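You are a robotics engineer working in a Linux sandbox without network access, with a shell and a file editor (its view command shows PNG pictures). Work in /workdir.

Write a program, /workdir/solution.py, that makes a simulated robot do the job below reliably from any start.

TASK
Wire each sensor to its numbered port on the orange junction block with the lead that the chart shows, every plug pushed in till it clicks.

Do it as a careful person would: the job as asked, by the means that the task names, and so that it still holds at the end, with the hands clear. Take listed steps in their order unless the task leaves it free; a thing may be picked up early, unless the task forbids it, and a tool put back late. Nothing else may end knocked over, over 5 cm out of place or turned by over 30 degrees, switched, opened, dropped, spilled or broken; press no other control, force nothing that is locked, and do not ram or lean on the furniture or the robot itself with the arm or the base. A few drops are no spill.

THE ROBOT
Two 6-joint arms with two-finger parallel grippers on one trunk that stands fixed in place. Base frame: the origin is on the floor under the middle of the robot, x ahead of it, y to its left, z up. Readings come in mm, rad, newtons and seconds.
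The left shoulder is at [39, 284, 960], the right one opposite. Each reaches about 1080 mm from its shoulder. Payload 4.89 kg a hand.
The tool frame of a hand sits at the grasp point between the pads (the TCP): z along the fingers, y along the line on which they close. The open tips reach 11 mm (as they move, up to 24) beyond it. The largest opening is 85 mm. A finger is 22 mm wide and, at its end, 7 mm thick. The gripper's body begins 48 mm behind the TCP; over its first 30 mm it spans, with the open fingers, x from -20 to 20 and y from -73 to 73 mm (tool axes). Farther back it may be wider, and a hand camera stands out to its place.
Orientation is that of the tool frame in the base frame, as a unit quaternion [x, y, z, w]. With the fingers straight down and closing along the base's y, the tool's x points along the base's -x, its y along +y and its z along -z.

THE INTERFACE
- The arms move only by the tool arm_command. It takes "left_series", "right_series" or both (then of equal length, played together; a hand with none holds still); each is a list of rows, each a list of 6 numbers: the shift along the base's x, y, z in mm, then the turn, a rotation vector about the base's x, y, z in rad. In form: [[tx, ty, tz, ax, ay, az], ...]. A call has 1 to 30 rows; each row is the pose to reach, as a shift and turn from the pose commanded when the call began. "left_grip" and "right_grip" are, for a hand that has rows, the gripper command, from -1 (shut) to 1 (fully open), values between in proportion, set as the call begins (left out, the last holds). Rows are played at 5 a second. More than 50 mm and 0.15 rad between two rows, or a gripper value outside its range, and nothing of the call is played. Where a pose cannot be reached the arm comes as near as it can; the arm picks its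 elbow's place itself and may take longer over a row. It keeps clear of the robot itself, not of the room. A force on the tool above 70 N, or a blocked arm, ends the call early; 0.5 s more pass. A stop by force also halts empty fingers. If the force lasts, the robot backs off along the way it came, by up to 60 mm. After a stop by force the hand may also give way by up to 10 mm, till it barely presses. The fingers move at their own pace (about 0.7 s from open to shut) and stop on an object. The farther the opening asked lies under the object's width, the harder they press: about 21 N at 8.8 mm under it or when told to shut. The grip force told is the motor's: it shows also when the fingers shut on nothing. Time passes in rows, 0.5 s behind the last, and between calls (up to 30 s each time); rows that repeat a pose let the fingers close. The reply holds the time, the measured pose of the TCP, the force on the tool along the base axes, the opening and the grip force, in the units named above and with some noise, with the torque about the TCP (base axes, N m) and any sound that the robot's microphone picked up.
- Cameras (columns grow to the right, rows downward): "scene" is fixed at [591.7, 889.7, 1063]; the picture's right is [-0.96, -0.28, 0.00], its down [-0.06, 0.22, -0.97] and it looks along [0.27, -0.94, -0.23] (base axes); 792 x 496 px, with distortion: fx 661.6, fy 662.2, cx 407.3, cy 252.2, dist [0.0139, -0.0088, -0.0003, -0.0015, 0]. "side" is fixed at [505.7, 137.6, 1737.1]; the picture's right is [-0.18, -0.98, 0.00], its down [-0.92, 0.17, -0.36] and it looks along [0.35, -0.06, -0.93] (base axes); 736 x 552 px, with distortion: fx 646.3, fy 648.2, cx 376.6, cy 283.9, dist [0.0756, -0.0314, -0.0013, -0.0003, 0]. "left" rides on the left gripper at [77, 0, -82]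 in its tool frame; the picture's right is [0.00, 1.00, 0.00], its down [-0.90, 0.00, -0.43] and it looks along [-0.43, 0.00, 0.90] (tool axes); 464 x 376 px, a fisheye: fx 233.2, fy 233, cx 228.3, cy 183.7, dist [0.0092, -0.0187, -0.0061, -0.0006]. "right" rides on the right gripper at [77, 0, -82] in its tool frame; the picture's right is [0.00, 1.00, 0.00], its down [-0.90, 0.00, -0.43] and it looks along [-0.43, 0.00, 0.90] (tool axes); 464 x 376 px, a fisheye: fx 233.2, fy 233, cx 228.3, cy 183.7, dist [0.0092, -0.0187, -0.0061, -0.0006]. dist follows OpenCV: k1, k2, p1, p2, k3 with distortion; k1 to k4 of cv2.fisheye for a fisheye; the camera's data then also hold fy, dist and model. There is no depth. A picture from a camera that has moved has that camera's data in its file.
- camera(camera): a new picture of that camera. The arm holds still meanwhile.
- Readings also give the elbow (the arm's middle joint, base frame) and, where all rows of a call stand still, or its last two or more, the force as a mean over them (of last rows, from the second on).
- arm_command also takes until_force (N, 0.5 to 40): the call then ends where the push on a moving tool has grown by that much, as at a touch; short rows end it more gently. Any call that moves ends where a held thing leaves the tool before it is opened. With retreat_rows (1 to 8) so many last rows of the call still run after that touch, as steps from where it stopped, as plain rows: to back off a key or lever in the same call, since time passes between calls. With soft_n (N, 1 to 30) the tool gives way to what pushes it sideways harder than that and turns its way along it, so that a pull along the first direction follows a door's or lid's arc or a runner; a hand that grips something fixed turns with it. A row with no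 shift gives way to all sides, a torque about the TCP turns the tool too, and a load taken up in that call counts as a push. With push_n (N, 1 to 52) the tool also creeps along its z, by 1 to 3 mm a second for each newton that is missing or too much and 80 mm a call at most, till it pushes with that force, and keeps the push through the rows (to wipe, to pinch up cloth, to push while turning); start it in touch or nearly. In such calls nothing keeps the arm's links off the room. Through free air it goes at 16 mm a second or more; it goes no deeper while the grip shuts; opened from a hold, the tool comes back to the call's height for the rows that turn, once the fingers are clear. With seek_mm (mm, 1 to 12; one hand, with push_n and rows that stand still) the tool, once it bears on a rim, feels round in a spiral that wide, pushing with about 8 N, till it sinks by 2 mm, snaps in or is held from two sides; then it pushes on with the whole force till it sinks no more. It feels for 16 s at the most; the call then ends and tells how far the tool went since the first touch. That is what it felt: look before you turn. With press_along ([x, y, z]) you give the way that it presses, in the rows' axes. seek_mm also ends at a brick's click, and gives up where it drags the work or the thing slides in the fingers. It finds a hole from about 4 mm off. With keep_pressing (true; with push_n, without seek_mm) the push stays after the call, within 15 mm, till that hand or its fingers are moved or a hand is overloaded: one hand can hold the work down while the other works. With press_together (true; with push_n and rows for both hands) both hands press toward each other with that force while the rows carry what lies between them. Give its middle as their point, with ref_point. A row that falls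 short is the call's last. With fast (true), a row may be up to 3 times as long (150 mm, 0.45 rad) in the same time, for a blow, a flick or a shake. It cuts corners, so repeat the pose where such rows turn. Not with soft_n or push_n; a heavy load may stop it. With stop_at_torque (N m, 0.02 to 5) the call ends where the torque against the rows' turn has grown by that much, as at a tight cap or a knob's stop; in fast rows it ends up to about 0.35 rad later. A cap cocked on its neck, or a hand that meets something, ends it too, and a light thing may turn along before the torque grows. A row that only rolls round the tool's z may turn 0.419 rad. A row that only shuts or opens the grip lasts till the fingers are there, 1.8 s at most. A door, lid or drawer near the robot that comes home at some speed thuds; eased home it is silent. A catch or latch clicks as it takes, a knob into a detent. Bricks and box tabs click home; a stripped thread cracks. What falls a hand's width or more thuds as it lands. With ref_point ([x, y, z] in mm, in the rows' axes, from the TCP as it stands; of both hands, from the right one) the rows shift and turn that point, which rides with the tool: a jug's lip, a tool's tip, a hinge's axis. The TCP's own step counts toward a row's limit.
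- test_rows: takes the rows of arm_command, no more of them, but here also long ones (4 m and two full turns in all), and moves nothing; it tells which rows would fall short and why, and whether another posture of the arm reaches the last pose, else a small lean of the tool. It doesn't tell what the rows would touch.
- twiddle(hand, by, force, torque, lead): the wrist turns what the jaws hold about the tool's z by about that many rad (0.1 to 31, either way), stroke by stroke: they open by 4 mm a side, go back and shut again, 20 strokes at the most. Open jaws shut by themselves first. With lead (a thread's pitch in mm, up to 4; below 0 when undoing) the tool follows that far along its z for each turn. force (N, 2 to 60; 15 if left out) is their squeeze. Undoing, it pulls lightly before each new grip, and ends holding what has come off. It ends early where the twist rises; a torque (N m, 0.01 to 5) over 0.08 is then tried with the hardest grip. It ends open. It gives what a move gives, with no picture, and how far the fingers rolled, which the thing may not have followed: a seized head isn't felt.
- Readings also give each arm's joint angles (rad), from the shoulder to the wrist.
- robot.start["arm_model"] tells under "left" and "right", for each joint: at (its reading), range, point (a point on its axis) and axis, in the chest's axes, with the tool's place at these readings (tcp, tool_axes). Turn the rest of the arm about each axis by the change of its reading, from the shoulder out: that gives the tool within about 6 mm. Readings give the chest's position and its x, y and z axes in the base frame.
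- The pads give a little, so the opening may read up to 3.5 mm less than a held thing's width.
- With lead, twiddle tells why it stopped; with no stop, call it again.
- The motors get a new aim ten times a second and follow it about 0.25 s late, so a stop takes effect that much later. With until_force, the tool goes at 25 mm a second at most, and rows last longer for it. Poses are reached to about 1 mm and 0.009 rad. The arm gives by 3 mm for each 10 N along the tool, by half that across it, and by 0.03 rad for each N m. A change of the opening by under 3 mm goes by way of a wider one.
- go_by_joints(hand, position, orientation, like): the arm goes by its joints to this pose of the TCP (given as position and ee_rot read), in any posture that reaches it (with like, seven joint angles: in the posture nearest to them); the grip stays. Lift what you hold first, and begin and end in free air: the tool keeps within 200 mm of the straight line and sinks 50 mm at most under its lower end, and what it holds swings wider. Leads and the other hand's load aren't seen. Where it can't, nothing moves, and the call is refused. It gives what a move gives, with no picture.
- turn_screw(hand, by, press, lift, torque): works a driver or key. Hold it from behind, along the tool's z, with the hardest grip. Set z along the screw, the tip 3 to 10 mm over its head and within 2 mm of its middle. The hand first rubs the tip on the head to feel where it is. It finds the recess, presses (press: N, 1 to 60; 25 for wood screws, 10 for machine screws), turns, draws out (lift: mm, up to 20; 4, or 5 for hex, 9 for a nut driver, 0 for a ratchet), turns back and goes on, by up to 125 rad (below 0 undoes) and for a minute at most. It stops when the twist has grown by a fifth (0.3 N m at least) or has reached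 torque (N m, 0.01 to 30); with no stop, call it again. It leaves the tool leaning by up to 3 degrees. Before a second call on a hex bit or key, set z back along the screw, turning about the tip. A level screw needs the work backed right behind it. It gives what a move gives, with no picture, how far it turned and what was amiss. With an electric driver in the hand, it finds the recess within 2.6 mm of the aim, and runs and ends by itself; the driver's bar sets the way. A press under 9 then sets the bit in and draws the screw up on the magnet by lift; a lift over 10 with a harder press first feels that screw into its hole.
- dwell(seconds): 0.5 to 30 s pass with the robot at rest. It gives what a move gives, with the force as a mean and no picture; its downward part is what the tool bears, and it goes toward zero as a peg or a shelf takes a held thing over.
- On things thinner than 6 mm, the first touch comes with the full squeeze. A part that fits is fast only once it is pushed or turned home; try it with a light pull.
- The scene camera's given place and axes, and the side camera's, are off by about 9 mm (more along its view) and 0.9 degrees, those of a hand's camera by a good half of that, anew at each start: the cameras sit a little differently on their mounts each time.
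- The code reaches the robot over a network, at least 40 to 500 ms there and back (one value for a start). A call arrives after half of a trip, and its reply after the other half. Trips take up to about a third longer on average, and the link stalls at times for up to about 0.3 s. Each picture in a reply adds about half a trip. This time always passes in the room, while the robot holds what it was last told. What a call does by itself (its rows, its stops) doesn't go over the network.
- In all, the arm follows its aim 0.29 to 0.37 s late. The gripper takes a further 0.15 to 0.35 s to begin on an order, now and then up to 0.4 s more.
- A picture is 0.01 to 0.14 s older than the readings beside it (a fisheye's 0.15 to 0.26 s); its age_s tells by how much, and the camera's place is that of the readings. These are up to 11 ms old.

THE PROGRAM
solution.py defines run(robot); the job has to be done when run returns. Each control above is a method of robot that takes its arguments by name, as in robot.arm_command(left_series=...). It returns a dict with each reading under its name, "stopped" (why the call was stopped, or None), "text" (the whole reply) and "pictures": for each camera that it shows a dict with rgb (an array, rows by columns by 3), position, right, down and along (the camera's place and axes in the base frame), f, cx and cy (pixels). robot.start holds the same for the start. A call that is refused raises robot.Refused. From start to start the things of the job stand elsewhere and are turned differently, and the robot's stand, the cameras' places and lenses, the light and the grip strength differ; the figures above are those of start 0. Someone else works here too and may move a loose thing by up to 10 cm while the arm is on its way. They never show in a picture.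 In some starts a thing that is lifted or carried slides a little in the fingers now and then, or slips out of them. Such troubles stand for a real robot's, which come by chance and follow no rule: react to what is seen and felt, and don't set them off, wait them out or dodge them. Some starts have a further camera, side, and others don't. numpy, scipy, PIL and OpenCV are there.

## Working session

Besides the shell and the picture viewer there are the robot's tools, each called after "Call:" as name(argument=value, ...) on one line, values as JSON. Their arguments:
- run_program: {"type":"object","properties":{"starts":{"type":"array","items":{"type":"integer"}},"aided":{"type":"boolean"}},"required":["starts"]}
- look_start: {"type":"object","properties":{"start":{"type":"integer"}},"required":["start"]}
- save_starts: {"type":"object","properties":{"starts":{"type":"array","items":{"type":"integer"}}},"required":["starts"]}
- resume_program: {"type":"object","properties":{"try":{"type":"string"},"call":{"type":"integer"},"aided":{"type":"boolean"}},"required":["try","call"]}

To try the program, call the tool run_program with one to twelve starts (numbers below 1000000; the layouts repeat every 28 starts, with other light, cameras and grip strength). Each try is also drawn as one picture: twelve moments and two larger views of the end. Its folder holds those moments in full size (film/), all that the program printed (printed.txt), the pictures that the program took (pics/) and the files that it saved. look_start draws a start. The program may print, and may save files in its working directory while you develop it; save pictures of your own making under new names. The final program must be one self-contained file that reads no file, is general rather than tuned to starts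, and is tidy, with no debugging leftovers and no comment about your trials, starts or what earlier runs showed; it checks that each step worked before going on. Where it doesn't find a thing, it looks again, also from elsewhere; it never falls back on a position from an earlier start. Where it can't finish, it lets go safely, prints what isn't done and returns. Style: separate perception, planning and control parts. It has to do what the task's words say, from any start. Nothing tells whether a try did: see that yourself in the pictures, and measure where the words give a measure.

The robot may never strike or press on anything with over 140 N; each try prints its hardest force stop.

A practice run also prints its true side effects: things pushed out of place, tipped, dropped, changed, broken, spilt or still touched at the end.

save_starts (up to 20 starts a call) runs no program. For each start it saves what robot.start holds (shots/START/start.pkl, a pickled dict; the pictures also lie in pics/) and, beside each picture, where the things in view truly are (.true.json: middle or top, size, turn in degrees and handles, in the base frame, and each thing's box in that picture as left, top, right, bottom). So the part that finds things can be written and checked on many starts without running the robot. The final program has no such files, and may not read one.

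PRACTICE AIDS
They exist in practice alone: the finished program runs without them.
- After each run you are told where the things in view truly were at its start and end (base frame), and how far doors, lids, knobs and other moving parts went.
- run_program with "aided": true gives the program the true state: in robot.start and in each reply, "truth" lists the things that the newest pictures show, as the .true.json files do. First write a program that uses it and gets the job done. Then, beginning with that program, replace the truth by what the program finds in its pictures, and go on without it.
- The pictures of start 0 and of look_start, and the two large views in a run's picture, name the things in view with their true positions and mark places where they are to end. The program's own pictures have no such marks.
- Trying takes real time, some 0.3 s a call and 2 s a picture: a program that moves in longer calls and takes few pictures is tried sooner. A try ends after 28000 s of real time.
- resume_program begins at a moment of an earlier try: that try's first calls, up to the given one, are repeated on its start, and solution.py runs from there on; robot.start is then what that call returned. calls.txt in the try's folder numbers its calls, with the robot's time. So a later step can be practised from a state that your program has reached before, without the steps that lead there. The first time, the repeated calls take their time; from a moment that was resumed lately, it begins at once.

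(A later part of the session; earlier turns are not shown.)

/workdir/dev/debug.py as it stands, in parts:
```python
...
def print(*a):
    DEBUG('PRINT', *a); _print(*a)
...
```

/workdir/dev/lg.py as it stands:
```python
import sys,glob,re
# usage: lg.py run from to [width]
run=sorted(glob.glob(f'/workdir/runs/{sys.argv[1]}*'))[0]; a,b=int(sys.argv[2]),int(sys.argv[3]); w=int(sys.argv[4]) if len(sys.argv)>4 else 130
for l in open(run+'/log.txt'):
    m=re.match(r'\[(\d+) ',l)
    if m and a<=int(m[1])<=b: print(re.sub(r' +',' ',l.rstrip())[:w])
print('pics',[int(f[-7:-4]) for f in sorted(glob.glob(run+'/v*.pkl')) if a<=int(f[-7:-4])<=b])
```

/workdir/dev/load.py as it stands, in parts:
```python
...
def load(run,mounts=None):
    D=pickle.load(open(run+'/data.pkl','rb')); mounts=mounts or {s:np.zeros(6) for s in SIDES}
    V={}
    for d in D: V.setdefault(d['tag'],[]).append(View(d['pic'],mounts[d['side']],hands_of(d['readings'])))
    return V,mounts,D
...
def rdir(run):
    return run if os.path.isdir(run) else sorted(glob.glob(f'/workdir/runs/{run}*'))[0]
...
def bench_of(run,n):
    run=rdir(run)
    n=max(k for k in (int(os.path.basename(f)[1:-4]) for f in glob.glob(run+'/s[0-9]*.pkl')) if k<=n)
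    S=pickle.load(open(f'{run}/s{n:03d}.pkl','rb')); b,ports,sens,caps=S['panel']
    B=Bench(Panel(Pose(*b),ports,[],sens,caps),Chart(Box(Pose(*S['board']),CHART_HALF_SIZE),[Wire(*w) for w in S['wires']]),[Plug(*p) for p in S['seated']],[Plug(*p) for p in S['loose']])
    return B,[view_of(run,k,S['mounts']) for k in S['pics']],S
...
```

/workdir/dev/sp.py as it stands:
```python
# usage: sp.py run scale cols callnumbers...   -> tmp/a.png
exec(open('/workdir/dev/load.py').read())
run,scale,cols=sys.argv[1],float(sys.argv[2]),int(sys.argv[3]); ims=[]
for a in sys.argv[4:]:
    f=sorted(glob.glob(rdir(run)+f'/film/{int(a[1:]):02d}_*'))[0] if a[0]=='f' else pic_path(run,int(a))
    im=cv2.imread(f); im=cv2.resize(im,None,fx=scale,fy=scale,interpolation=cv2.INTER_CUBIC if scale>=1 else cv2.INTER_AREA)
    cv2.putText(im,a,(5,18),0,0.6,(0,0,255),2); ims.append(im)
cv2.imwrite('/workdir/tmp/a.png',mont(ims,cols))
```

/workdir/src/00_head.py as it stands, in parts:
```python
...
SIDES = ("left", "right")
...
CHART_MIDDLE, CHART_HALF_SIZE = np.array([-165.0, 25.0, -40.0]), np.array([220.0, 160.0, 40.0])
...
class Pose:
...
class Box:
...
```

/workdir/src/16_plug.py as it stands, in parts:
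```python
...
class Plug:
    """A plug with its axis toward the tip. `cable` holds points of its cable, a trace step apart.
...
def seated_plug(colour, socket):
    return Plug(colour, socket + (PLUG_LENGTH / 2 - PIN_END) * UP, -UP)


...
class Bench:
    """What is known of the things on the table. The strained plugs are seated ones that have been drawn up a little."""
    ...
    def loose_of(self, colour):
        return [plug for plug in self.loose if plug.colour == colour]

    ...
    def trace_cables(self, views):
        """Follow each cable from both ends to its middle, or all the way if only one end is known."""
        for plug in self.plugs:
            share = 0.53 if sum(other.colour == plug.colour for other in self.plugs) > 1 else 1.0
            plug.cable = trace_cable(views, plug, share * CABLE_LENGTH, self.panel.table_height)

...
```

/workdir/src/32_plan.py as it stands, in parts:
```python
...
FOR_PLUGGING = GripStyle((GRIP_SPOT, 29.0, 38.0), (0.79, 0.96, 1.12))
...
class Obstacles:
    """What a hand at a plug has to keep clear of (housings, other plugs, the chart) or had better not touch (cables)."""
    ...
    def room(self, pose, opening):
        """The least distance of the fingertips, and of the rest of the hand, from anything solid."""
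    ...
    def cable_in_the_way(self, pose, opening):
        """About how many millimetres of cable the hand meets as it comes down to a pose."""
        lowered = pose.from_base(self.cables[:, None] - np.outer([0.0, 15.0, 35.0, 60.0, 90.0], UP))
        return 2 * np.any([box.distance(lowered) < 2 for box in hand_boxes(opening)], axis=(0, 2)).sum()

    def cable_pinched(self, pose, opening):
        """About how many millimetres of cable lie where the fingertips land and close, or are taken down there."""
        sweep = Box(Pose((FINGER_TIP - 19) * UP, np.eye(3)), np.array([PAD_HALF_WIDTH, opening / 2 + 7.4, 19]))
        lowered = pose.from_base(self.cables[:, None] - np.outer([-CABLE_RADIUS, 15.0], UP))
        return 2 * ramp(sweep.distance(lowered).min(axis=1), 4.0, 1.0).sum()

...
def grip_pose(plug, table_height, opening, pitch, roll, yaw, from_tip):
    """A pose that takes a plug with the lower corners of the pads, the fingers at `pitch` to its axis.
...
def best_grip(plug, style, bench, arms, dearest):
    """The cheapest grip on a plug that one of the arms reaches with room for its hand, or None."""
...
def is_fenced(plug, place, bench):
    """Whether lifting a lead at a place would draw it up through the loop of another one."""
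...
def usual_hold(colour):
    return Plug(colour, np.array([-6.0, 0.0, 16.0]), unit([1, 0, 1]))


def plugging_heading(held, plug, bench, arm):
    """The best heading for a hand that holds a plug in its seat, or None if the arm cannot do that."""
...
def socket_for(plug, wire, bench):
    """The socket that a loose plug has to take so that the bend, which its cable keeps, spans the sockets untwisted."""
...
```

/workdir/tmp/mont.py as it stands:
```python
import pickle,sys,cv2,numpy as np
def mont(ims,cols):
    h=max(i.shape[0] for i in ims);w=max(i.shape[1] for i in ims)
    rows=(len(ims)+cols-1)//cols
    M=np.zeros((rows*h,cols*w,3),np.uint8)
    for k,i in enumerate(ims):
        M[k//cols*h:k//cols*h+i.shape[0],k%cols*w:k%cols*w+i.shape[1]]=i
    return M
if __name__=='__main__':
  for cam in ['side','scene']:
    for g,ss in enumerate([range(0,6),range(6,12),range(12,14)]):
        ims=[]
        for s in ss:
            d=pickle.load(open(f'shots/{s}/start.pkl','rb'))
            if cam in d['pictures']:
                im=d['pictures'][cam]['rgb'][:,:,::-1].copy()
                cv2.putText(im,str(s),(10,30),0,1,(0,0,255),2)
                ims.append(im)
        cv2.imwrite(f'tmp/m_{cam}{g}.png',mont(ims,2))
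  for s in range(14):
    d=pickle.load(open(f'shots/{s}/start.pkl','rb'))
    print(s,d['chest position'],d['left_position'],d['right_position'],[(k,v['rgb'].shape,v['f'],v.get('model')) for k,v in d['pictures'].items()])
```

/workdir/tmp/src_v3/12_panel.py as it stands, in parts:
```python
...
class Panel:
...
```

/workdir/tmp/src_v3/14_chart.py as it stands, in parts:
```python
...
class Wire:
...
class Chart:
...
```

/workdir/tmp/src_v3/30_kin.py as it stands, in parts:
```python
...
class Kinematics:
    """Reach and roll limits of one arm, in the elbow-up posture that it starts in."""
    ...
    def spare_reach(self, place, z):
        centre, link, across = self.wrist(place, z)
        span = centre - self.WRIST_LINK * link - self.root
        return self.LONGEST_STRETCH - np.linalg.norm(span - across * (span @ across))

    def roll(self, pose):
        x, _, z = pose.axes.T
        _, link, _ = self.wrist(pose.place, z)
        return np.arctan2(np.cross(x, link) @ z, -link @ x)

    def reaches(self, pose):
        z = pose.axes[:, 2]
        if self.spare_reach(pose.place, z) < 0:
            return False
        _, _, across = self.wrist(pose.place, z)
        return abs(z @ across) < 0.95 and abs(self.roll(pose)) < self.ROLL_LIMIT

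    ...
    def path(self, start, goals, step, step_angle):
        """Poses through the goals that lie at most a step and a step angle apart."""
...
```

```bash
cd /workdir && python3 dev/lg.py 016_start8 497 551 200; grep -h " push " runs/016_start*/log.txt | sed 's/  */ /g' | awk '{print $4}' | sort -n | tr '\n' ' '; sed -n 518,535p runs/016_start8*/calls.txt | cut -c1-200
```

```text
[497 1624s] survey 8 pur(205,171,0;112)0.75 pur(189,213,0;111)0.70 bla(22,16,40;-134)0.64 gre(268,62,0;89)0.70 gre(270,107,0;88)0.69 yel(279,87,0;-63)0.64 yel(153,192,0;-8)0.61
[497 1624s] STEP left bla(22,16,40;-134)0.64 PLUG IN -100 cost 3.3 at 33 open 35 pitch 45 yaw 23 roll 5
[501 1646s] close 0.81 bla(22,16,40;-134)0.67 err [ 0.8 -0.2 0.3] tilt 89/90
[503 1650s] close 0.87 bla(22,16,40;-134)0.72 err [ 0.6 -0. 0.4] tilt 89/90
[504 1653s] grip cost 3.1 at 33 open 35 pitch 45 yaw 23 roll 5
[505 1655s] landed [-0.13 -0.06 0.29] [ 0.5 -0.2 0.7]
[506 1657s] gap 14.3 28.7 [ 0.15 -0.01 0.16]
[518 1702s] held 0.87 dtip [-1.63 0.11 -1.85] dang 4.3 prior err [ 0.6 -0.1 2.4] tilt 0/1 seen err [1. 0.3 0.5] tilt 4/1 F [-0.6 0.6 0.3]
[525 1726s] low [ 0.05 -0.05 3.66] [-0.2 -0.4 1.7]
[527 1729s] touch [-0.18 0.62 3.2 ] [-1. 1.2 2.3]
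[528 1732s] push -2.03 [-0.07 0.07 12.14] []
[529 1742s] seek [2.0, -0.2, -9.6] 8.68 []
[530 1744s] push 21 9.84 [-1.71 1.51 17.36] []
[531 1744s] heard snap
[531 1747s] push 29 11.16 [ 0.08 2.02 26.54] ['snap']
[551 1800s] survey 8 pur(206,171,0;112)0.75 pur(189,213,0;111)0.71 gre(268,62,0;89)0.71 gre(270,107,0;88)0.70 yel(279,87,0;-63)0.64 yel(153,192,0;-9)0.61
[551 1800s] STEP right gre(270,107,0;88)0.70 PLUG IN -176 cost 3.5 at 29 open 20 pitch 45 yaw 0 roll 0 NUDGE
pics [497, 501, 503, 517, 518, 541, 542, 544, 545, 547, 548, 550, 551]
-2.03 6.36 7.83 9.6 9.72 9.93 10.03 10.1 10.13 10.13 10.14 10.15 10.15 10.3 10.31 10.31 10.33 10.35 10.35 10.38 10.39 10.4 10.42 10.43 10.45 10.46 10.49 10.5 10.51 10.51 10.52 10.53 10.53 10.54 10.55 10.6 10.62 10.63 10.65 10.66 10.67 10.68 10.68 10.68 10.7 10.71 10.72 10.73 10.75 10.81 10.83 10.83 10.83 10.84 10.88 10.88 10.89 10.89 10.9 10.9 10.93 10.96 10.98 11.0 11.0 11.0 11.01 11.01 11.02 11.04 11.05 11.06 11.13 11.13 11.18 11.19 11.22 11.23 11.35 11.39 11.43 11.51 11.54 11.54 11.57 11.59 11.62 11.68 11.68 11.86 11.87 11.95 21 21 21 29 518 1702.9 s camera
519 1708.2 s arm_command
520 1713.2 s arm_command
521 1714.9 s arm_command
522 1719.9 s arm_command
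523 1721.3 s arm_command
524 1723.2 s arm_command
525 1725.6 s arm_command
526 1727.0 s arm_command
527 1728.6 s arm_command
528 1732.1 s arm_command
529 1741.7 s arm_command
530 1744.3 s arm_command
531 1746.9 s arm_command
532 1748.3 s arm_command
533 1751.3 s arm_command
534 1756.3 s arm_command
535 1761.5 s arm_command
```

```bash
cd /workdir && python3 dev/lg.py 016_start2 83 200 170; grep -h "] gap " runs/016_start*/log.txt | sed 's/  */ /g' | awk '{print $4"/"$5}' | sort -n | tr '\n' ' '
```

```text
[83 224s] survey 8 pur(86,155,0;101)0.70 pur(78,199,0;101)0.67 blu(-47,120,0;101)0.72 bla(-205,94,0;-75)0.69 bla(-216,137,0;-76)0.62 gre(216,84,0;89)0.67 gre(218,129,0;88
[83 224s] STEP right blu(-47,120,0;101)0.72 PLUG IN 100 cost 1.3 at 29 open 26 pitch 55 yaw 0 roll 0
[87 248s] close 0.85 blu(-47,120,0;101)0.74 err [-0.3 -0.2 -0.2] tilt 90/90 ang 0
[89 253s] close 0.96 blu(-47,120,0;100)0.79 err [-0.4 -0.1 -0.2] tilt 90/90 ang 0
[90 255s] grip cost 1.3 at 29 open 26 pitch 55 yaw 0 roll 0
[91 258s] landed [0.5 0.21 0.05] [0.5 0.6 0. ]
[92 259s] gap 14.4 0.0 [-0.54 -0.69 1.44]
[105 309s] held 0.02 dtip [0.77 0.44 0.12] dang 4.7 prior err [ -0.7 139.7 72.1] tilt 0/0 ang 2 seen err [ 2.3 140.1 72.1] tilt 5/0 ang 7 F [-0.4 0.7 -0.4]
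[110 329s] lay blu(80,100,0;70)0.00 err [ -11.6 -149. 0.8] tilt 90/90 ang 24
[117 360s] PRINT Trying again: the blue plug sits badly in the fingers.
[144 446s] survey 10 pur(86,155,0;100)0.75 pur(77,199,0;101)0.72 blu(-69,111,0;95)0.74 bla(-205,94,0;-76)0.71 bla(-216,137,0;-77)0.66 gre(216,84,0;89)0.72 gre(218,129,0;8
[144 446s] STEP right blu(-69,111,0;95)0.74 PLUG IN 100 cost 1.5 at 33 open 26 pitch 45 yaw 0 roll -0 NUDGE
[149 475s] close 0.87 blu(-69,111,0;95)0.76 err [-0.5 -0.3 0.8] tilt 90/90 ang 1
[151 479s] close 0.92 blu(-69,110,0;95)0.79 err [-0.7 -0.3 0.8] tilt 90/90 ang 1
[152 482s] grip cost 1.5 at 33 open 26 pitch 45 yaw 0 roll -0 NUDGE
[153 484s] landed [-0.86 0.3 -1.13] [ 0. -0.4 0.6]
[154 486s] landed [-0.09 -0.38 1.07] [-0.1 0. 1.4]
[155 488s] landed [ 0.61 -0.98 6.87] [ 0.1 0.5 -0.3]
[155 488s] PRINT Trying again: the fingers met something beside the blue plug.
[182 570s] survey 10 pur(86,155,0;100)0.74 pur(77,199,0;101)0.72 blu(-68,105,0;92)0.73 bla(-205,94,0;-76)0.71 bla(-216,137,0;-77)0.65 gre(216,84,0;89)0.72 gre(218,129,0;8
[182 570s] STEP left blu(-68,105,0;92)0.73 LAY DOWN 100 cost 1.5 at 33 open 26 pitch 89 yaw 0 roll 0 NUDGE
[186 593s] close 0.95 blu(-68,105,0;92)0.77 err [ 0.4 -0.9 0.8] tilt 90/90 ang 0
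[188 597s] close 0.94 blu(-68,105,0;92)0.80 err [ 0.4 -0.8 0.8] tilt 90/90 ang 0
[189 600s] grip cost 1.5 at 33 open 26 pitch 89 yaw 0 roll -0 NUDGE
[190 602s] landed [ 0.22 0.88 -0.12] [0.1 0.5 0.1]
[191 604s] landed [ 0.52 -1.1 0.58] [-0.6 -0.3 0.5]
[192 606s] landed [-0.08 0.7 -0.92] [-0.8 0.3 0.1]
[193 608s] gap 14.6 28.9 [0.49 0.05 0.86]
[193 608s] lay blu(40,100,7;71)0.00 err [ -5.5 -109. 7.5] tilt 95/90 ang 22
pics [83, 87, 89, 104, 105, 131, 132, 134, 135, 137, 138, 140, 141, 143, 144, 149, 151, 169, 170, 172, 173, 175, 176, 178, 179, 181, 182, 186, 188]
0.0/23.3 0.1/23.1 0.2/21.9 2.4/34.6 2.7/34.9 2.8/28.7 2.9/28.7 3.0/28.8 3.1/28.8 3.1/32.0 3.1/35.0 3.1/35.2 3.2/28.5 3.3/32.1 3.3/43.5 3.6/19.6 3.7/19.9 3.7/21.0 3.8/20.6 3.8/24.8 3.9/21.0 14.0/20.1 14.0/43.9 14.1/19.9 14.1/31.2 14.1/31.4 14.1/32.0 14.2/28.1 14.2/31.2 14.2/31.3 14.2/31.9 14.2/32.0 14.2/34.9 14.3/24.6 14.3/24.8 14.3/25.0 14.3/28.7 14.3/28.7 14.3/28.7 14.3/28.8 14.3/29.1 14.3/29.2 14.3/31.6 14.3/31.7 14.3/31.8 14.3/31.9 14.3/31.9 14.3/34.4 14.3/35.0 14.4/0.0 14.4/20.0 14.4/20.4 14.4/20.7 14.4/21.0 14.4/21.2 14.4/24.8 14.4/28.5 14.4/28.7 14.4/29.3 14.4/29.5 14.4/31.4 14.4/31.7 14.4/34.1 14.4/34.2 14.4/43.4 14.4/43.9 14.4/44.3 14.4/44.3 14.5/19.9 14.5/19.9 14.5/20.0 14.5/20.1 14.5/20.3 14.5/20.7 14.5/20.8 14.5/21.3 14.5/21.6 14.5/24.5 14.5/24.8 14.5/28.5 14.5/28.9 14.5/31.2 14.5/34.7 14.5/43.3 14.5/43.4 14.6/19.5 14.6/24.5 14.6/24.7 14.6/25.2 14.6/28.9 14.6/28.9 14.6/31.4 14.6/31.5 14.6/35.0 14.6/44.0 14.6/44.4 14.7/19.5 14.7/24.3 14.7/28.6 14.7/29.0 14.7/31.7 14.8/20.2 14.8/28.7 14.8/28.8 14.8/28.9 14.8/29.0 14.8/31.7 14.8/31.8 14.8/32.1 14.8/34.1 14.8/34.6 14.8/34.9 14.8/43.6 14.8/43.7 14.9/20.7 14.9/24.8 14.9/34.4 14.9/35.0 15.0/19.4 15.0/35.1 15.0/44.6 15.1/34.5 15.1/43.7 15.2/34.7 15.4/28.7 15.5/31.4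 15.7/31.5 15.7/32.0 18.6/35.1 
```

```bash
cd /workdir && cp -r src tmp/src_v4 && for s in 0 2 4 7 10 11 12 13; do grep "STEP.*gre.*PLUG IN 20\|STEP.*gre.*PLUG IN 19\|STEP.*gre.*PLUG IN 21" runs/016_start$s/log.txt | head -1 | sed 's/  */ /g' | sed "s/^/$s /"; done
```

```text
0 [451 1356s] STEP left gre(155,66,0;-94)0.69 PLUG IN 20 cost 5.2 at 33 open 24 pitch 45 yaw 11 roll 0
2 [597 1950s] STEP left gre(156,62,0;-101)0.64 PLUG IN 20 cost 6.3 at 33 open 20 pitch 45 yaw 0 roll 5
4 [454 1386s] STEP left gre(157,70,0;-94)0.63 PLUG IN 20 cost 4.7 at 33 open 22 pitch 45 yaw 6 roll -0
7 [477 1341s] STEP right gre(151,121,0;-87)0.71 PLUG IN 20 cost 4.5 at 33 open 28 pitch 45 yaw 6 roll -0
10 [910 2974s] STEP left gre(167,65,0;-95)0.62 PLUG IN 20 cost 6.5 at 38 open 24 pitch 45 yaw 11 roll -0
11 [488 1386s] STEP left gre(155,78,0;-94)0.64 PLUG IN 21 cost 3.4 at 33 open 26 pitch 45 yaw 0 roll 0
12 [595 1776s] STEP right gre(166,75,0;-95)0.63 PLUG IN 20 cost 5.1 at 33 open 26 pitch 45 yaw 0 roll -0
13 [504 1583s] STEP right gre(155,107,0;-90)0.69 PLUG IN 20 cost 3.9 at 33 open 26 pitch 45 yaw 0 roll -0
```

```bash
cd /workdir && python3 tmp/t6.py 016_start0:400 016_start0:451 016_start2:597 016_start4:454 016_start7:477 016_start10:910 016_start11:488 016_start12:595 016_start13:504 | cut -c1-200
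```

```text
016_start0:400 {'pur': 10.4, 'gre': 3.4}
   plug in right green [272. 121. -33.] cost 0.0 at 33 open 26 pitch 45 yaw 0 way 1 0.1 0.2 unreach 6
016_start0:451 {'pur': 10.4, 'gre': 3.4}
   plug in left green [150.  66. -33.] cost 5.2 at 33 open 24 pitch 45 yaw 11 way 1 5.3 0.2 unreach 0
016_start2:597 {'pur': 10.4, 'gre': 3.4}
   plug in left green [151.  63. -33.] cost 6.3 at 33 open 20 pitch 45 yaw 0 way 1 6.8 0.2 unreach 0
016_start4:454 {'pur': 10.4, 'gre': 3.4}
   plug in left green [151.  71. -33.] cost 4.7 at 33 open 22 pitch 45 yaw 6 way 1 5.0 0.2 unreach 0
016_start7:477 {'pur': 10.4, 'gre': 3.4}
   plug in right green [146. 121. -33.] cost 4.5 at 33 open 28 pitch 45 yaw 6 way 1 5.6 0.2 unreach 0
016_start10:910 {'pur': 10.4, 'gre': 3.4}
   plug in left green [156.  66. -33.] cost 6.5 at 38 open 24 pitch 45 yaw 11 way 1 5.5 0.2 unreach 2
016_start11:488 {'pur': 10.4, 'gre': 3.4}
   plug in left green [150.  78. -33.] cost 3.4 at 33 open 26 pitch 45 yaw 0 way 1 3.8 0.2 unreach 0
016_start12:595 {'pur': 10.4, 'gre': 3.4}
   plug in right green [161.  75. -33.] cost 5.1 at 33 open 26 pitch 45 yaw 0 way 1 5.8 0.2 unreach 1
016_start13:504 {'pur': 10.4, 'gre': 3.4}
   plug in right green [149. 107. -33.] cost 3.9 at 33 open 26 pitch 45 yaw 0 way 1 4.8 0.2 unreach 0
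```

View /workdir/tmp/a.png

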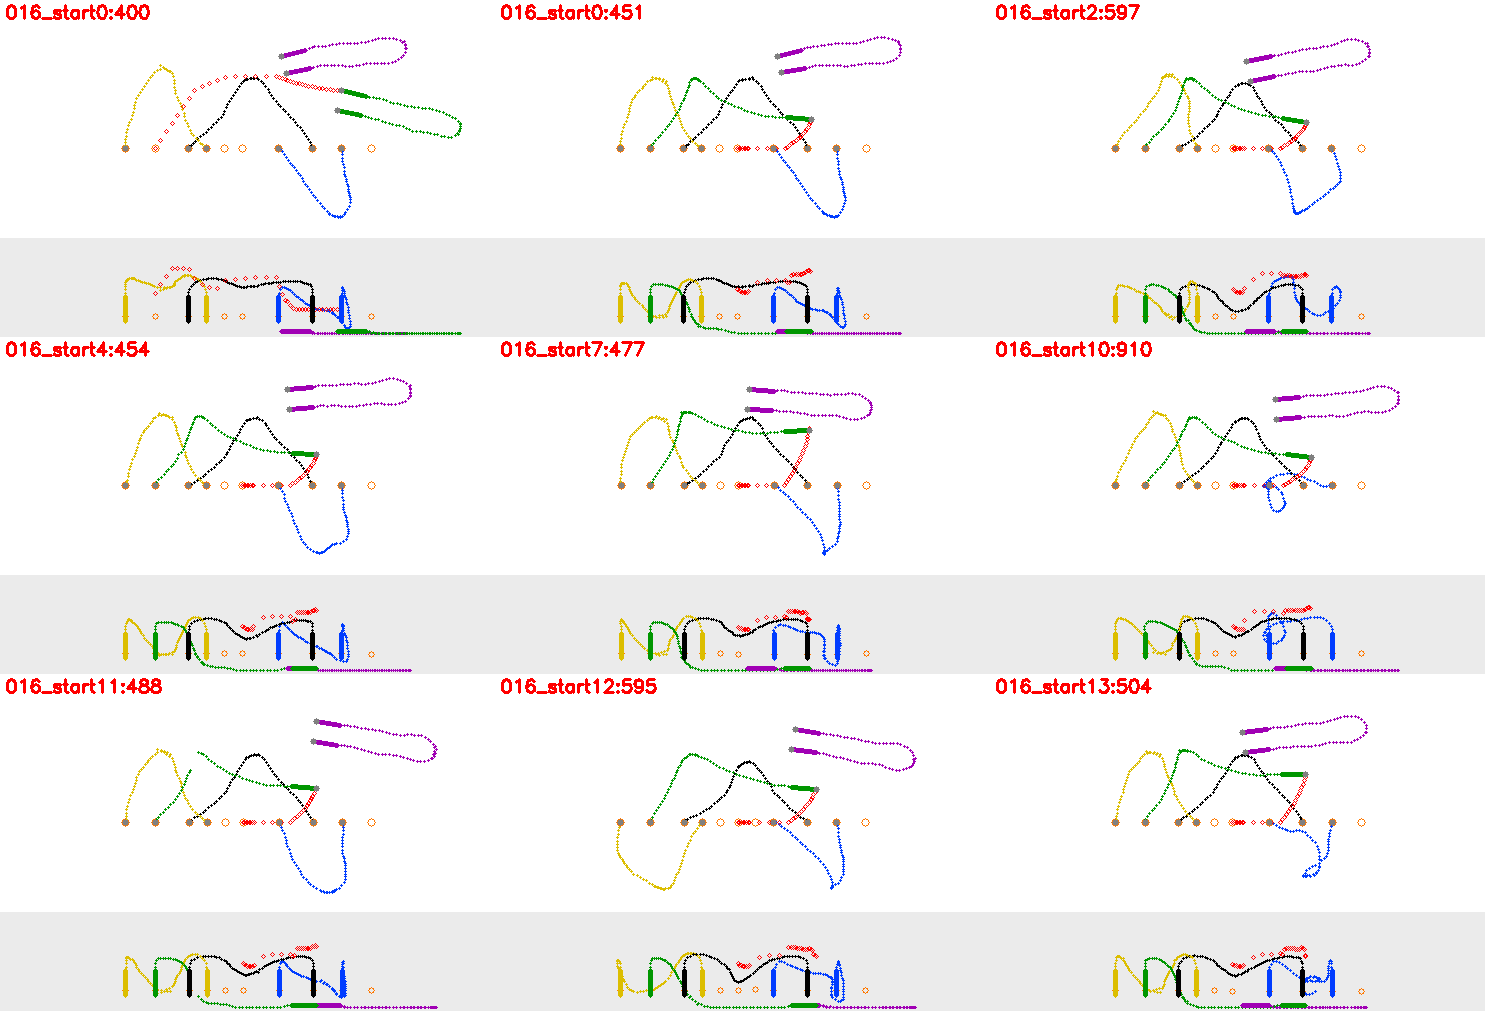

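```bash
cd /workdir && python3 dev/cloud.py 016_start0:501 016_start2:655 016_start7:535 016_start10:970 016_start11:545 016_start12:655 016_start13:560 016_start13:690 016_start12:758; python3 dev/lg.py 016_start0 451 501 150 | grep -v THERE
```

```text
[451 1356s] survey 8 pur(144,173,0;101)0.70 pur(134,212,0;105)0.65 gre(155,66,0;-94)0.69
[451 1356s] STEP left gre(155,66,0;-94)0.69 PLUG IN 20 cost 5.2 at 33 open 24 pitch 45 yaw 11 roll 0
[455 1379s] close 0.79 gre(154,67,0;-95)0.70 err [-0.1 0.1 0.8] tilt 90/90 ang 1
[457 1387s] close 0.82 gre(154,67,0;-95)0.72 err [0.2 0.3 0.8] tilt 90/90 ang 1
[458 1389s] grip cost 5.0 at 33 open 24 pitch 45 yaw 11 roll -0
[459 1391s] landed [-0.02 0.45 1.52] [-1.3 -0.2 4.1]
[460 1393s] gap 14.5 20.7 [-1.27 -0.3 3.79]
[467 1422s] TUG stopped in row 15 (l [ 0. -1.1 -1. ] [813. 3.4 902.8]
[469 1428s] TUG stopped in row 16 (l [ 0. 0.5 -1.6] [810.7 -34.9 940.5]
[471 1433s] TUG stopped in row 13 (l [ 0.4 0.2 -2.3] [809.3 -46.2 946.8]
[472 1435s] lay gre(-40,145,0;-50)0.00 err [ 144.9 -136.6 -49.2] tilt 90/0 ang 90
[474 1445s] TUG stopped in row 20 (l [-0.5 -0.8 -1. ] [859.9 26.6 870.4]
[476 1451s] TUG stopped in row 17 (l [-0.3 -0.9 -1.2] [857.4 22.2 904.6]
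[480 1467s] TUG stopped in row 18 (l [-0.3 -2.1 -1.9] [898.4 78.3 972.1]
[481 1468s] PRINT Trying again: the left hand was held up.
[482 1468s] heard thud
[501 1518s] survey 8 pur(143,173,0;101)0.71 pur(133,212,0;104)0.67 gre(88,68,0;-133)0.61
[501 1518s] STEP left gre(88,68,0;-133)0.61 LAY DOWN 20 cost 5.1 at 175 open 26 pitch 89 yaw 0 roll 0
pics [451, 455, 457, 491, 492, 494, 495, 497, 498, 500, 501]
```

View /workdir/tmp/a.png

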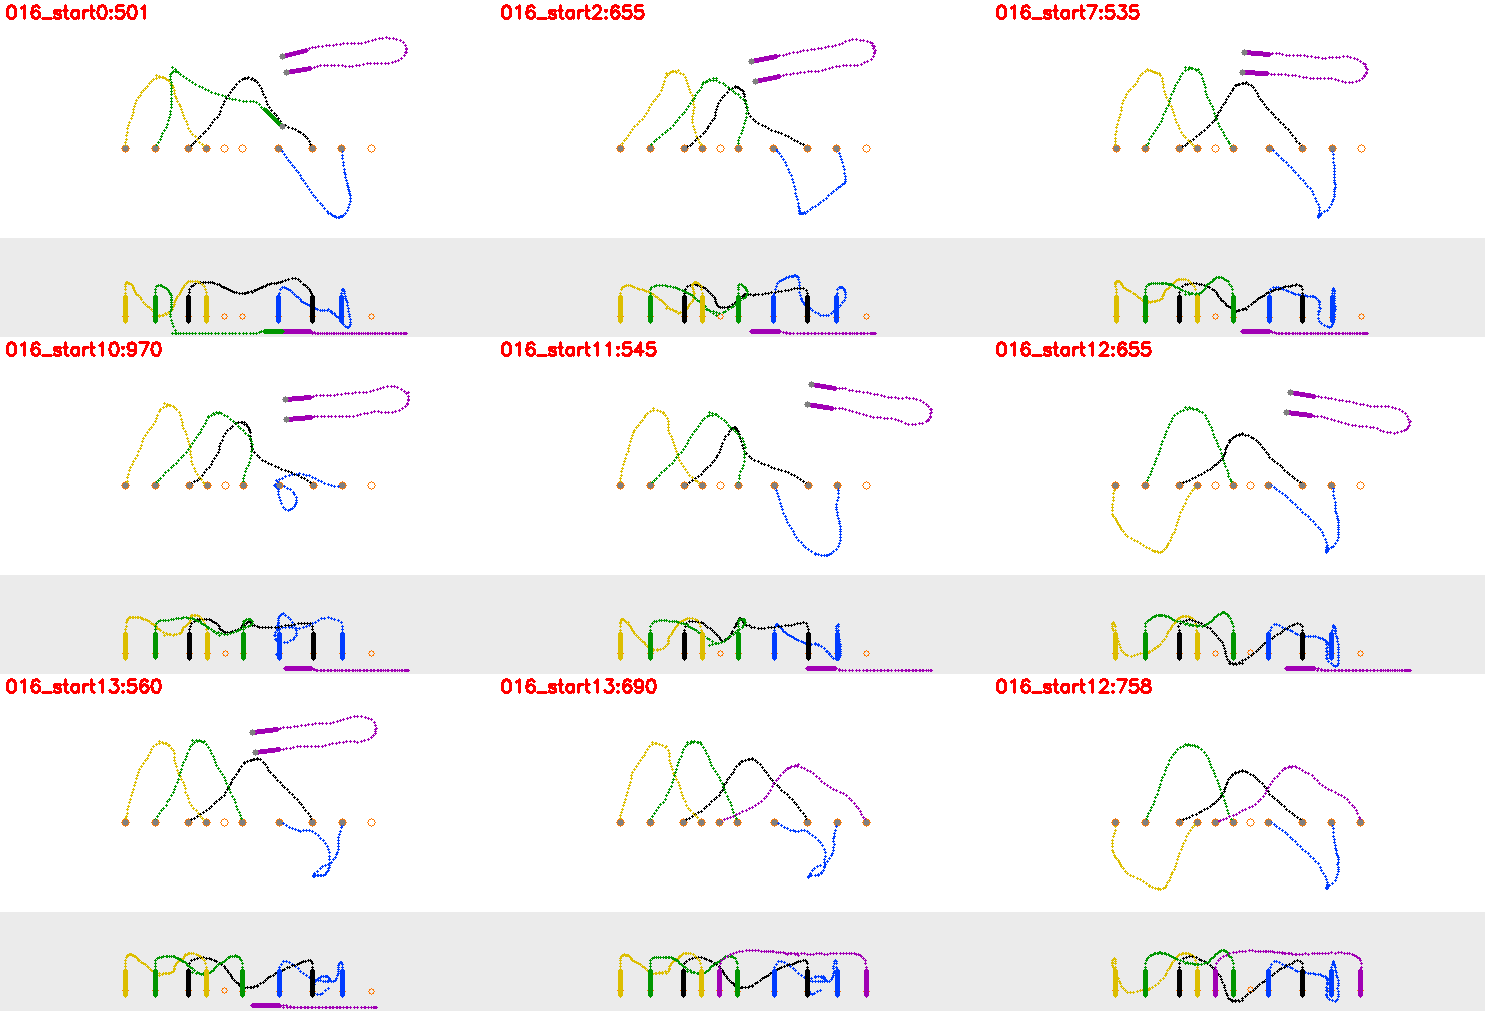

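```bash
cd /workdir && python3 tmp/t6.py 016_start8:209 016_start8:302 016_start8:353 016_start8:383 016_start8:439 016_start10:30 016_start10:118 016_start10:170 016_start10:260 | cut -c1-200
```

```text
016_start8:209 {'pur': 22.8, 'bla': 16.0, 'gre': 24.5, 'yel': 23.8}
   lay down left black [-206.  159.  -33.] cost 3.0 at 71 open 20 pitch 89 yaw 0 way 1 0.3 0.0 unreach 0
016_start8:302 {'pur': 21.6, 'bla': 17.3, 'gre': 23.4, 'yel': 23.8}
   lay down right black [ -6. 156.  -5.] cost 6.9 at 215 open 26 pitch 89 yaw 0 way 1 0.2 0.0 unreach 0
016_start8:353 {'pur': 20.1, 'bla': 22.7, 'gre': 13.9, 'yel': 14.0}
   lay down right black [ 226. -133.  181.] cost 7.6 at 287 open 26 pitch 89 yaw 0 way 1 0.0 0.1 unreach 7
016_start8:383 {'pur': 20.1, 'bla': 22.7, 'gre': 13.9, 'yel': 14.0}
   lay down right black [ 224. -143.  153.] cost 8.8 at 327 open 26 pitch 89 yaw 0 way 1 0.0 0.1 unreach 8
016_start8:439 {'pur': 20.1, 'bla': 22.7, 'gre': 14.2, 'yel': 14.3}
   lay down right black [384.  24. -33.] cost 4.4 at 17 open 28 pitch 126 yaw 6 way 1 11.3 0.2 unreach 2
016_start10:30 {'pur': 38.3, 'blu': 26.7, 'bla': 33.4, 'gre': 35.2, 'yel': 35.7}
   lay down left blue [-70.  64. -33.] cost 3.0 at 33 open 20 pitch 89 yaw 0 way 3 8.9 0.0 unreach 0
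016_start10:118 {'pur': 35.9, 'blu': 26.7, 'bla': 30.7, 'gre': 34.4, 'yel': 35.7}
   plug in right blue [-44. 139. -33.] cost 3.2 at 33 open 24 pitch 45 yaw 11 way 1 0.5 0.2 unreach 0
016_start10:170 {'pur': 21.6, 'bla': 14.8, 'gre': 23.3, 'yel': 23.8}
   flip right blue [143. 132.  18.] cost 3.3 at 255 open 26 pitch 106 yaw 0 way 1 1.0 0.0 unreach 0
016_start10:260 {'pur': 21.5, 'bla': 14.8, 'gre': 23.3, 'yel': 23.8}
   flip right blue [136. 114.  -6.] cost 4.7 at 255 open 26 pitch 126 yaw 0 way 1 2.3 0.0 unreach 0
```

View /workdir/tmp/a.png

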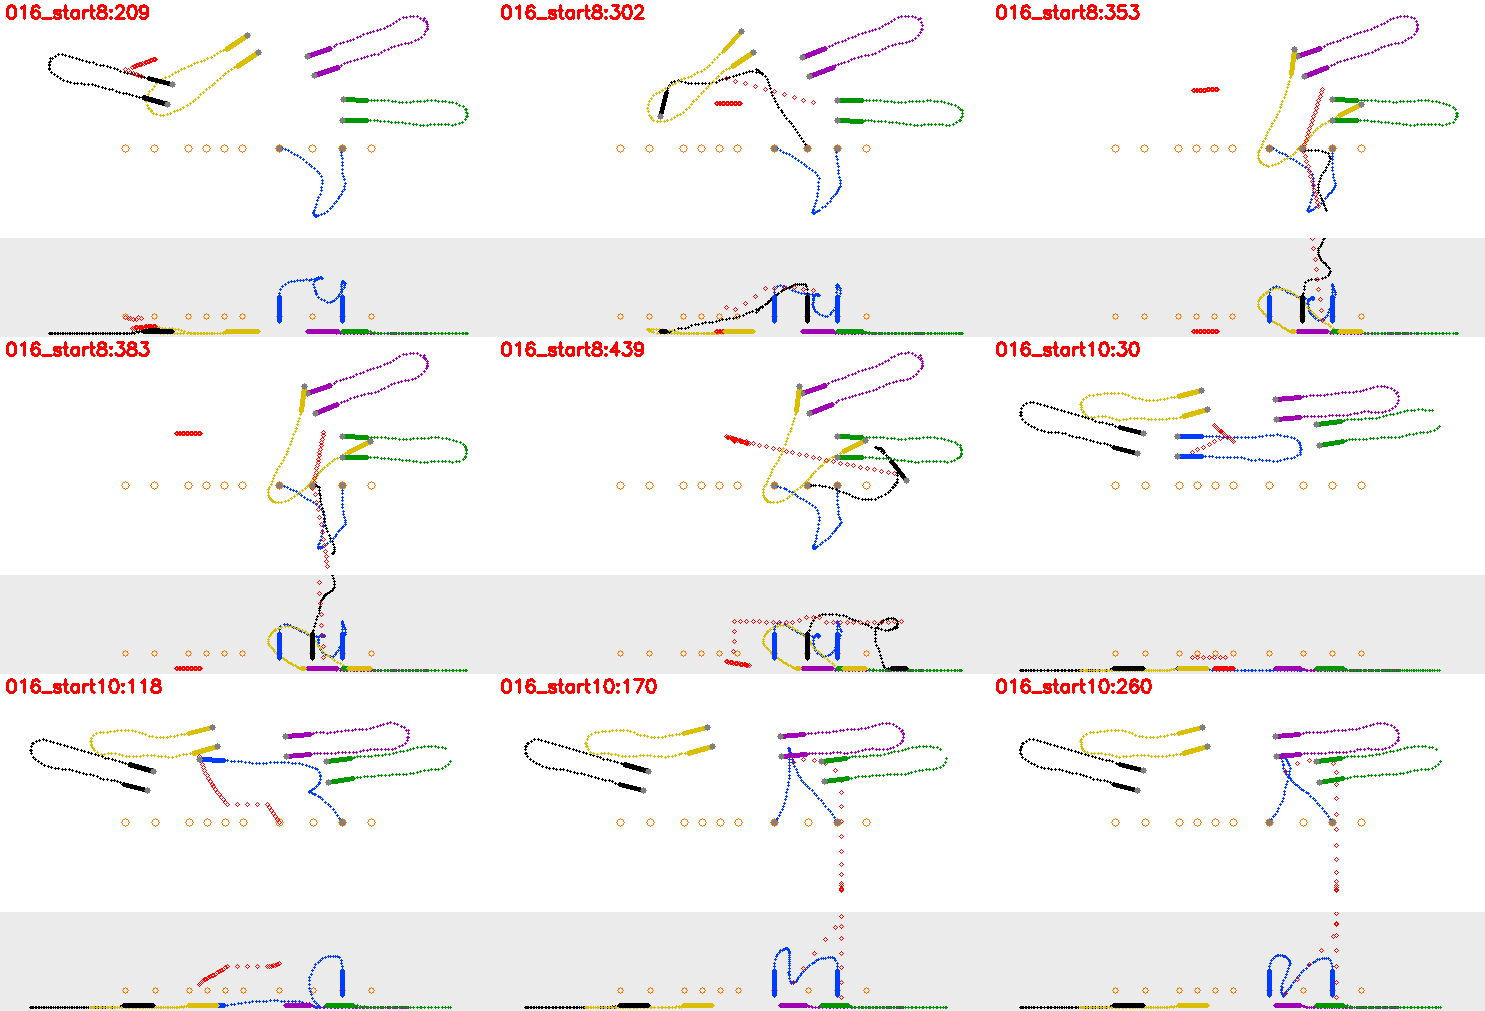

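```bash
cd /workdir && python3 dev/lg.py 016_start8 302 414 170 | grep -v THERE; ls runs/016_start8/film
```

```text
[302 971s] survey 8 pur(205,171,0;111)0.74 pur(190,213,0;111)0.72 bla(-146,97,0;165)0.77 gre(268,62,0;88)0.73 gre(270,107,0;88)0.71 yel(9,240,0;-41)0.65 yel(31,198,0;-57)
[302 971s] STEP right bla(-146,97,0;165)0.77 LAY DOWN -100 cost 6.9 at 215 open 26 pitch 89 yaw 0 roll 17
[307 997s] grip cost 6.9 at 215 open 26 pitch 89 yaw 0 roll 17
[308 1000s] landed [-0.45 -0.08 0.35] [ 0.9 -0.2 -0.7]
[309 1002s] gap 3.2 28.5 [-0.02 0.06 -0.09]
[311 1012s] lay bla(20,115,0;91)0.00 err [ 1.860e+01 -1.664e+02 1.000e-01] tilt 90/90 ang 74
[320 1050s] TUG stopped in row 20 (r [ 0.3 0.4 -0.8] [ 917. -276.6 921.9]
[353 1148s] survey 12 pur(205,171,0;112)0.75 pur(190,213,0;110)0.71 gre(270,107,0;87)0.71 gre(268,62,0;90)0.70 yel(280,86,0;-62)0.60!3 yel(153,193,0;-9)0.58
[353 1148s] STEP right bla(175,-0,50;-180)0.00 LAY DOWN -100 cost 7.6 at 287 open 26 pitch 89 yaw 0 roll 0
[358 1173s] grip cost 7.6 at 287 open 26 pitch 89 yaw 0 roll 0
[359 1176s] landed [ 0.1 -0.42 0.46] [-0.2 0.1 -0.4]
[360 1178s] gap 0.1 23.1 [-0.08 0. -0.26]
[360 1178s] PRINT Trying again: the fingers stopped 0.1 mm apart at the black lead.
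[383 1236s] survey 12 pur(206,171,0;112)0.73 pur(189,213,0;110)0.67 gre(270,107,0;88)0.73 gre(268,62,0;90)0.68 yel(153,192,0;-9)0.64 yel(280,86,0;-62)0.60!3
[383 1236s] STEP right bla(175,-0,50;-180)0.00 LAY DOWN -100 cost 8.8 at 327 open 26 pitch 89 yaw 0 roll -0
[388 1262s] grip cost 8.8 at 327 open 26 pitch 89 yaw 0 roll -0
[389 1264s] landed [-0.43 0.55 -0.01] [ 0.1 -0.3 -0.7]
[390 1266s] gap 0.0 23.3 [ 0.01 -0.04 -0.07]
[390 1266s] PRINT Trying again: the fingers stopped 0.0 mm apart at the black lead.
[412 1318s] heard thud
[414 1329s] survey 12 pur(206,171,0;112)0.75 pur(189,213,0;111)0.73 gre(270,107,0;88)0.72 gre(268,62,0;89)0.68 yel(153,192,0;-8)0.65 yel(280,86,0;-62)0.62
[414 1329s] STEP right bla(175,-0,50;-180)0.00 LAY DOWN -100 cost 8.8 at 327 open 26 pitch 89 yaw 0 roll -0
pics [302, 321, 322, 337, 338, 340, 341, 343, 344, 346, 347, 349, 350, 352, 353, 367, 368, 370, 371, 373, 374, 376, 377, 379, 380, 382, 383, 398, 399, 401, 402, 404, 405, 407, 408, 410, 411, 413, 414]
00_0s.png
01_59s.png
02_135s.png
03_305s.png
04_481s.png
05_748s.png
06_1040s.png
07_1293s.png
08_1596s.png
09_2187s.png
10_2705s.png
11_3204s.png
```

```bash
cd /workdir && python3 dev/sp.py 016_start8 1.0 4 321 322 337 338 343 344 352 353 && cp tmp/a.png tmp/b.png && python3 dev/sp.py 016_start8 1.0 2 f6 f7
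```

```text
(no output)
```

View /workdir/tmp/b.png

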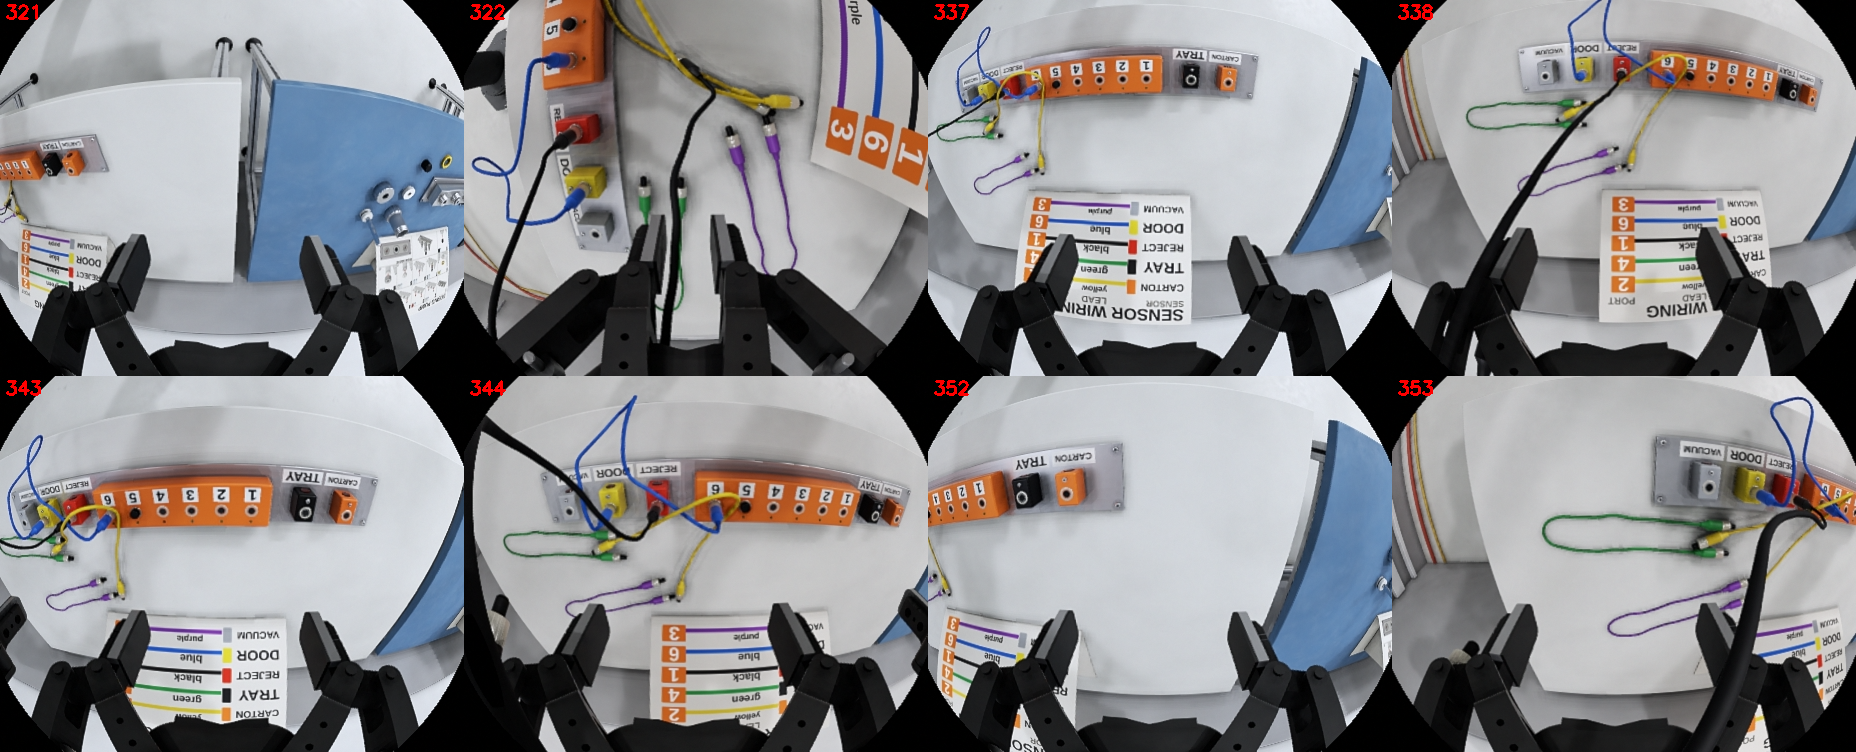

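```bash
cd /workdir && cat > tmp/u1.py <<'E'
exec(open('/workdir/dev/load.py').read())
def DEBUG_THERE(p,s): pass
st=pickle.load(open('/workdir/shots/0/start.pkl','rb')); K={s:Kinematics(s,st) for s in SIDES}
B,V,S=bench_of('016_start10',30); B.trace_cables(V)
print(B.panel.block.place, B.panel.away)
p=min(B.loose_of('blue'),key=lambda p:p.middle[0]); w=[w for w in B.chart.wires if w.colour=='blue'][0]; s=socket_for(p,w,B)
for side in SIDES:
    print(side, plugging_heading(usual_hold('blue'),seated_plug('blue',s),B,K[side]))
    g=best_grip(p,FOR_PLUGGING,B,{side:K[side]},15); print(g and (g.cost,g.from_tip,g.opening,len(g.way)))
O=Obstacles(B,p)
for pitch in FOR_PLUGGING.pitches:
  for yaw in (-.3,-.1,0,.1,.3):
    pose,bite,held=grip_pose(p,B.panel.table_height,26,pitch,0,yaw,33.)
    print(pitch,yaw,[K[s].reaches(pose) for s in SIDES],[round(K[s].spare_reach(pose.place,pose.axes[:,2])) for s in SIDES],[round(K[s].roll(pose),2) for s in SIDES],np.round(O.room(pose,26),1),O.cable_pinched(pose,26),O.cable_in_the_way(pose,26))
print(is_fenced(p,p.middle,B))
E
python3 tmp/u1.py
```

```text
[799.92  79.17 779.92] [ 1. -0.  0.]
left [ 1. -0.  0.]
None
right [ 1. -0.  0.]
None
0.79 -0.3 [np.True_, np.True_] [51, 55] [np.float64(1.47), np.float64(2.37)] [11.  -6.9] 0.0 0
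0.79 -0.1 [np.True_, np.True_] [14, 35] [np.float64(1.2), np.float64(2.12)] [11.7 -7. ] 0.0 0
0.79 0 [False, np.True_] [-5, 23] [np.float64(1.08), np.float64(1.99)] [12.1 -6.5] 0.0 0
0.79 0.1 [False, np.True_] [-23, 9] [np.float64(0.97), np.float64(1.85)] [11.7 -4.8] 0.0 0
0.79 0.3 [False, False] [-57, -24] [np.float64(0.77), np.float64(1.57)] [11.2  1.1] 0.0 0
0.96 -0.3 [np.True_, np.True_] [58, 39] [np.float64(1.53), np.float64(2.33)] [11.1 -6.9] 0.0 0
0.96 -0.1 [np.True_, np.True_] [28, 21] [np.float64(1.29), np.float64(2.1)] [11.6 -6.8] 0.0 0
0.96 0 [np.True_, np.True_] [14, 10] [np.float64(1.18), np.float64(1.98)] [12.1 -5.5] 0.0 0
0.96 0.1 [False, False] [-1, -2] [np.float64(1.07), np.float64(1.86)] [11.6 -3.4] 0.0 0
0.96 0.3 [False, False] [-28, -29] [np.float64(0.87), np.float64(1.61)] [10.8  0. ] 0.0 0
1.12 -0.3 [np.True_, np.True_] [64, 17] [np.float64(1.58), np.float64(2.32)] [10.8 -5.1] 0.0 0
1.12 -0.1 [np.True_, np.True_] [41, 3] [np.float64(1.36), np.float64(2.1)] [11.5 -5.7] 0.0 0
1.12 0 [np.True_, False] [30, -6] [np.float64(1.25), np.float64(1.99)] [12.1 -4.9] 0.0 0
1.12 0.1 [np.True_, False] [20, -15] [np.float64(1.15), np.float64(1.87)] [11.5 -3.2] 0.0 0
1.12 0.3 [False, False] [-1, -36] [np.float64(0.95), np.float64(1.65)] [9.9 0. ] 0.0 0
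False
```

```bash
cd /workdir && cat > tmp/cache.py <<'E'
# cache traced benches: cache.py RUNPREFIX
exec(open('/workdir/dev/load.py').read())
from multiprocessing import Pool
def DEBUG_THERE(p,s): pass
def one(f):
    run,n=os.path.dirname(f),int(os.path.basename(f)[1:-4]); out=f'{run}/c{n:03d}.pkl'
    if os.path.exists(out): return
    B,V,S=bench_of(run,n); B.trace_cables(V)
    T={t['name']:t for v in V for t in (v.d['truth'] or [])}
    pickle.dump(dict(cables=[p.cable for p in B.plugs],truth=T),open(out,'wb'))
fs=[f for a in sys.argv[1:] for f in sorted(glob.glob(f'/workdir/runs/{a}*/s[0-9]*.pkl'))]
with Pool(2) as P: P.map(one,fs,1)
print(len(fs))
E
cat >> dev/load.py <<'E'
def cached(run,n):
    run=rdir(run); S=pickle.load(open(f'{run}/s{n:03d}.pkl','rb')); C=pickle.load(open(f'{run}/c{n:03d}.pkl','rb')); b,ports,sens,caps=S['panel']
    B=Bench(Panel(Pose(*b),ports,[],sens,caps),Chart(Box(Pose(*S['board']),CHART_HALF_SIZE),[Wire(*w) for w in S['wires']]),[Plug(*p) for p in S['seated']],[Plug(*p) for p in S['loose']])
    for p,c in zip(B.plugs,C['cables']): p.cable=c
    return B,S,C['truth']
def all_cached(*prefixes):
    return [(os.path.basename(os.path.dirname(f)),int(os.path.basename(f)[1:-4])) for a in prefixes for f in sorted(glob.glob(f'/workdir/runs/{a}*/c[0-9]*.pkl'),key=lambda f:(os.path.dirname(f),int(os.path.basename(f)[1:-4])))]
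E
time python3 tmp/cache.py 016 012
```

```text
257
real	7m39.915s
user	14m57.008s
sys	0m4.631s
```

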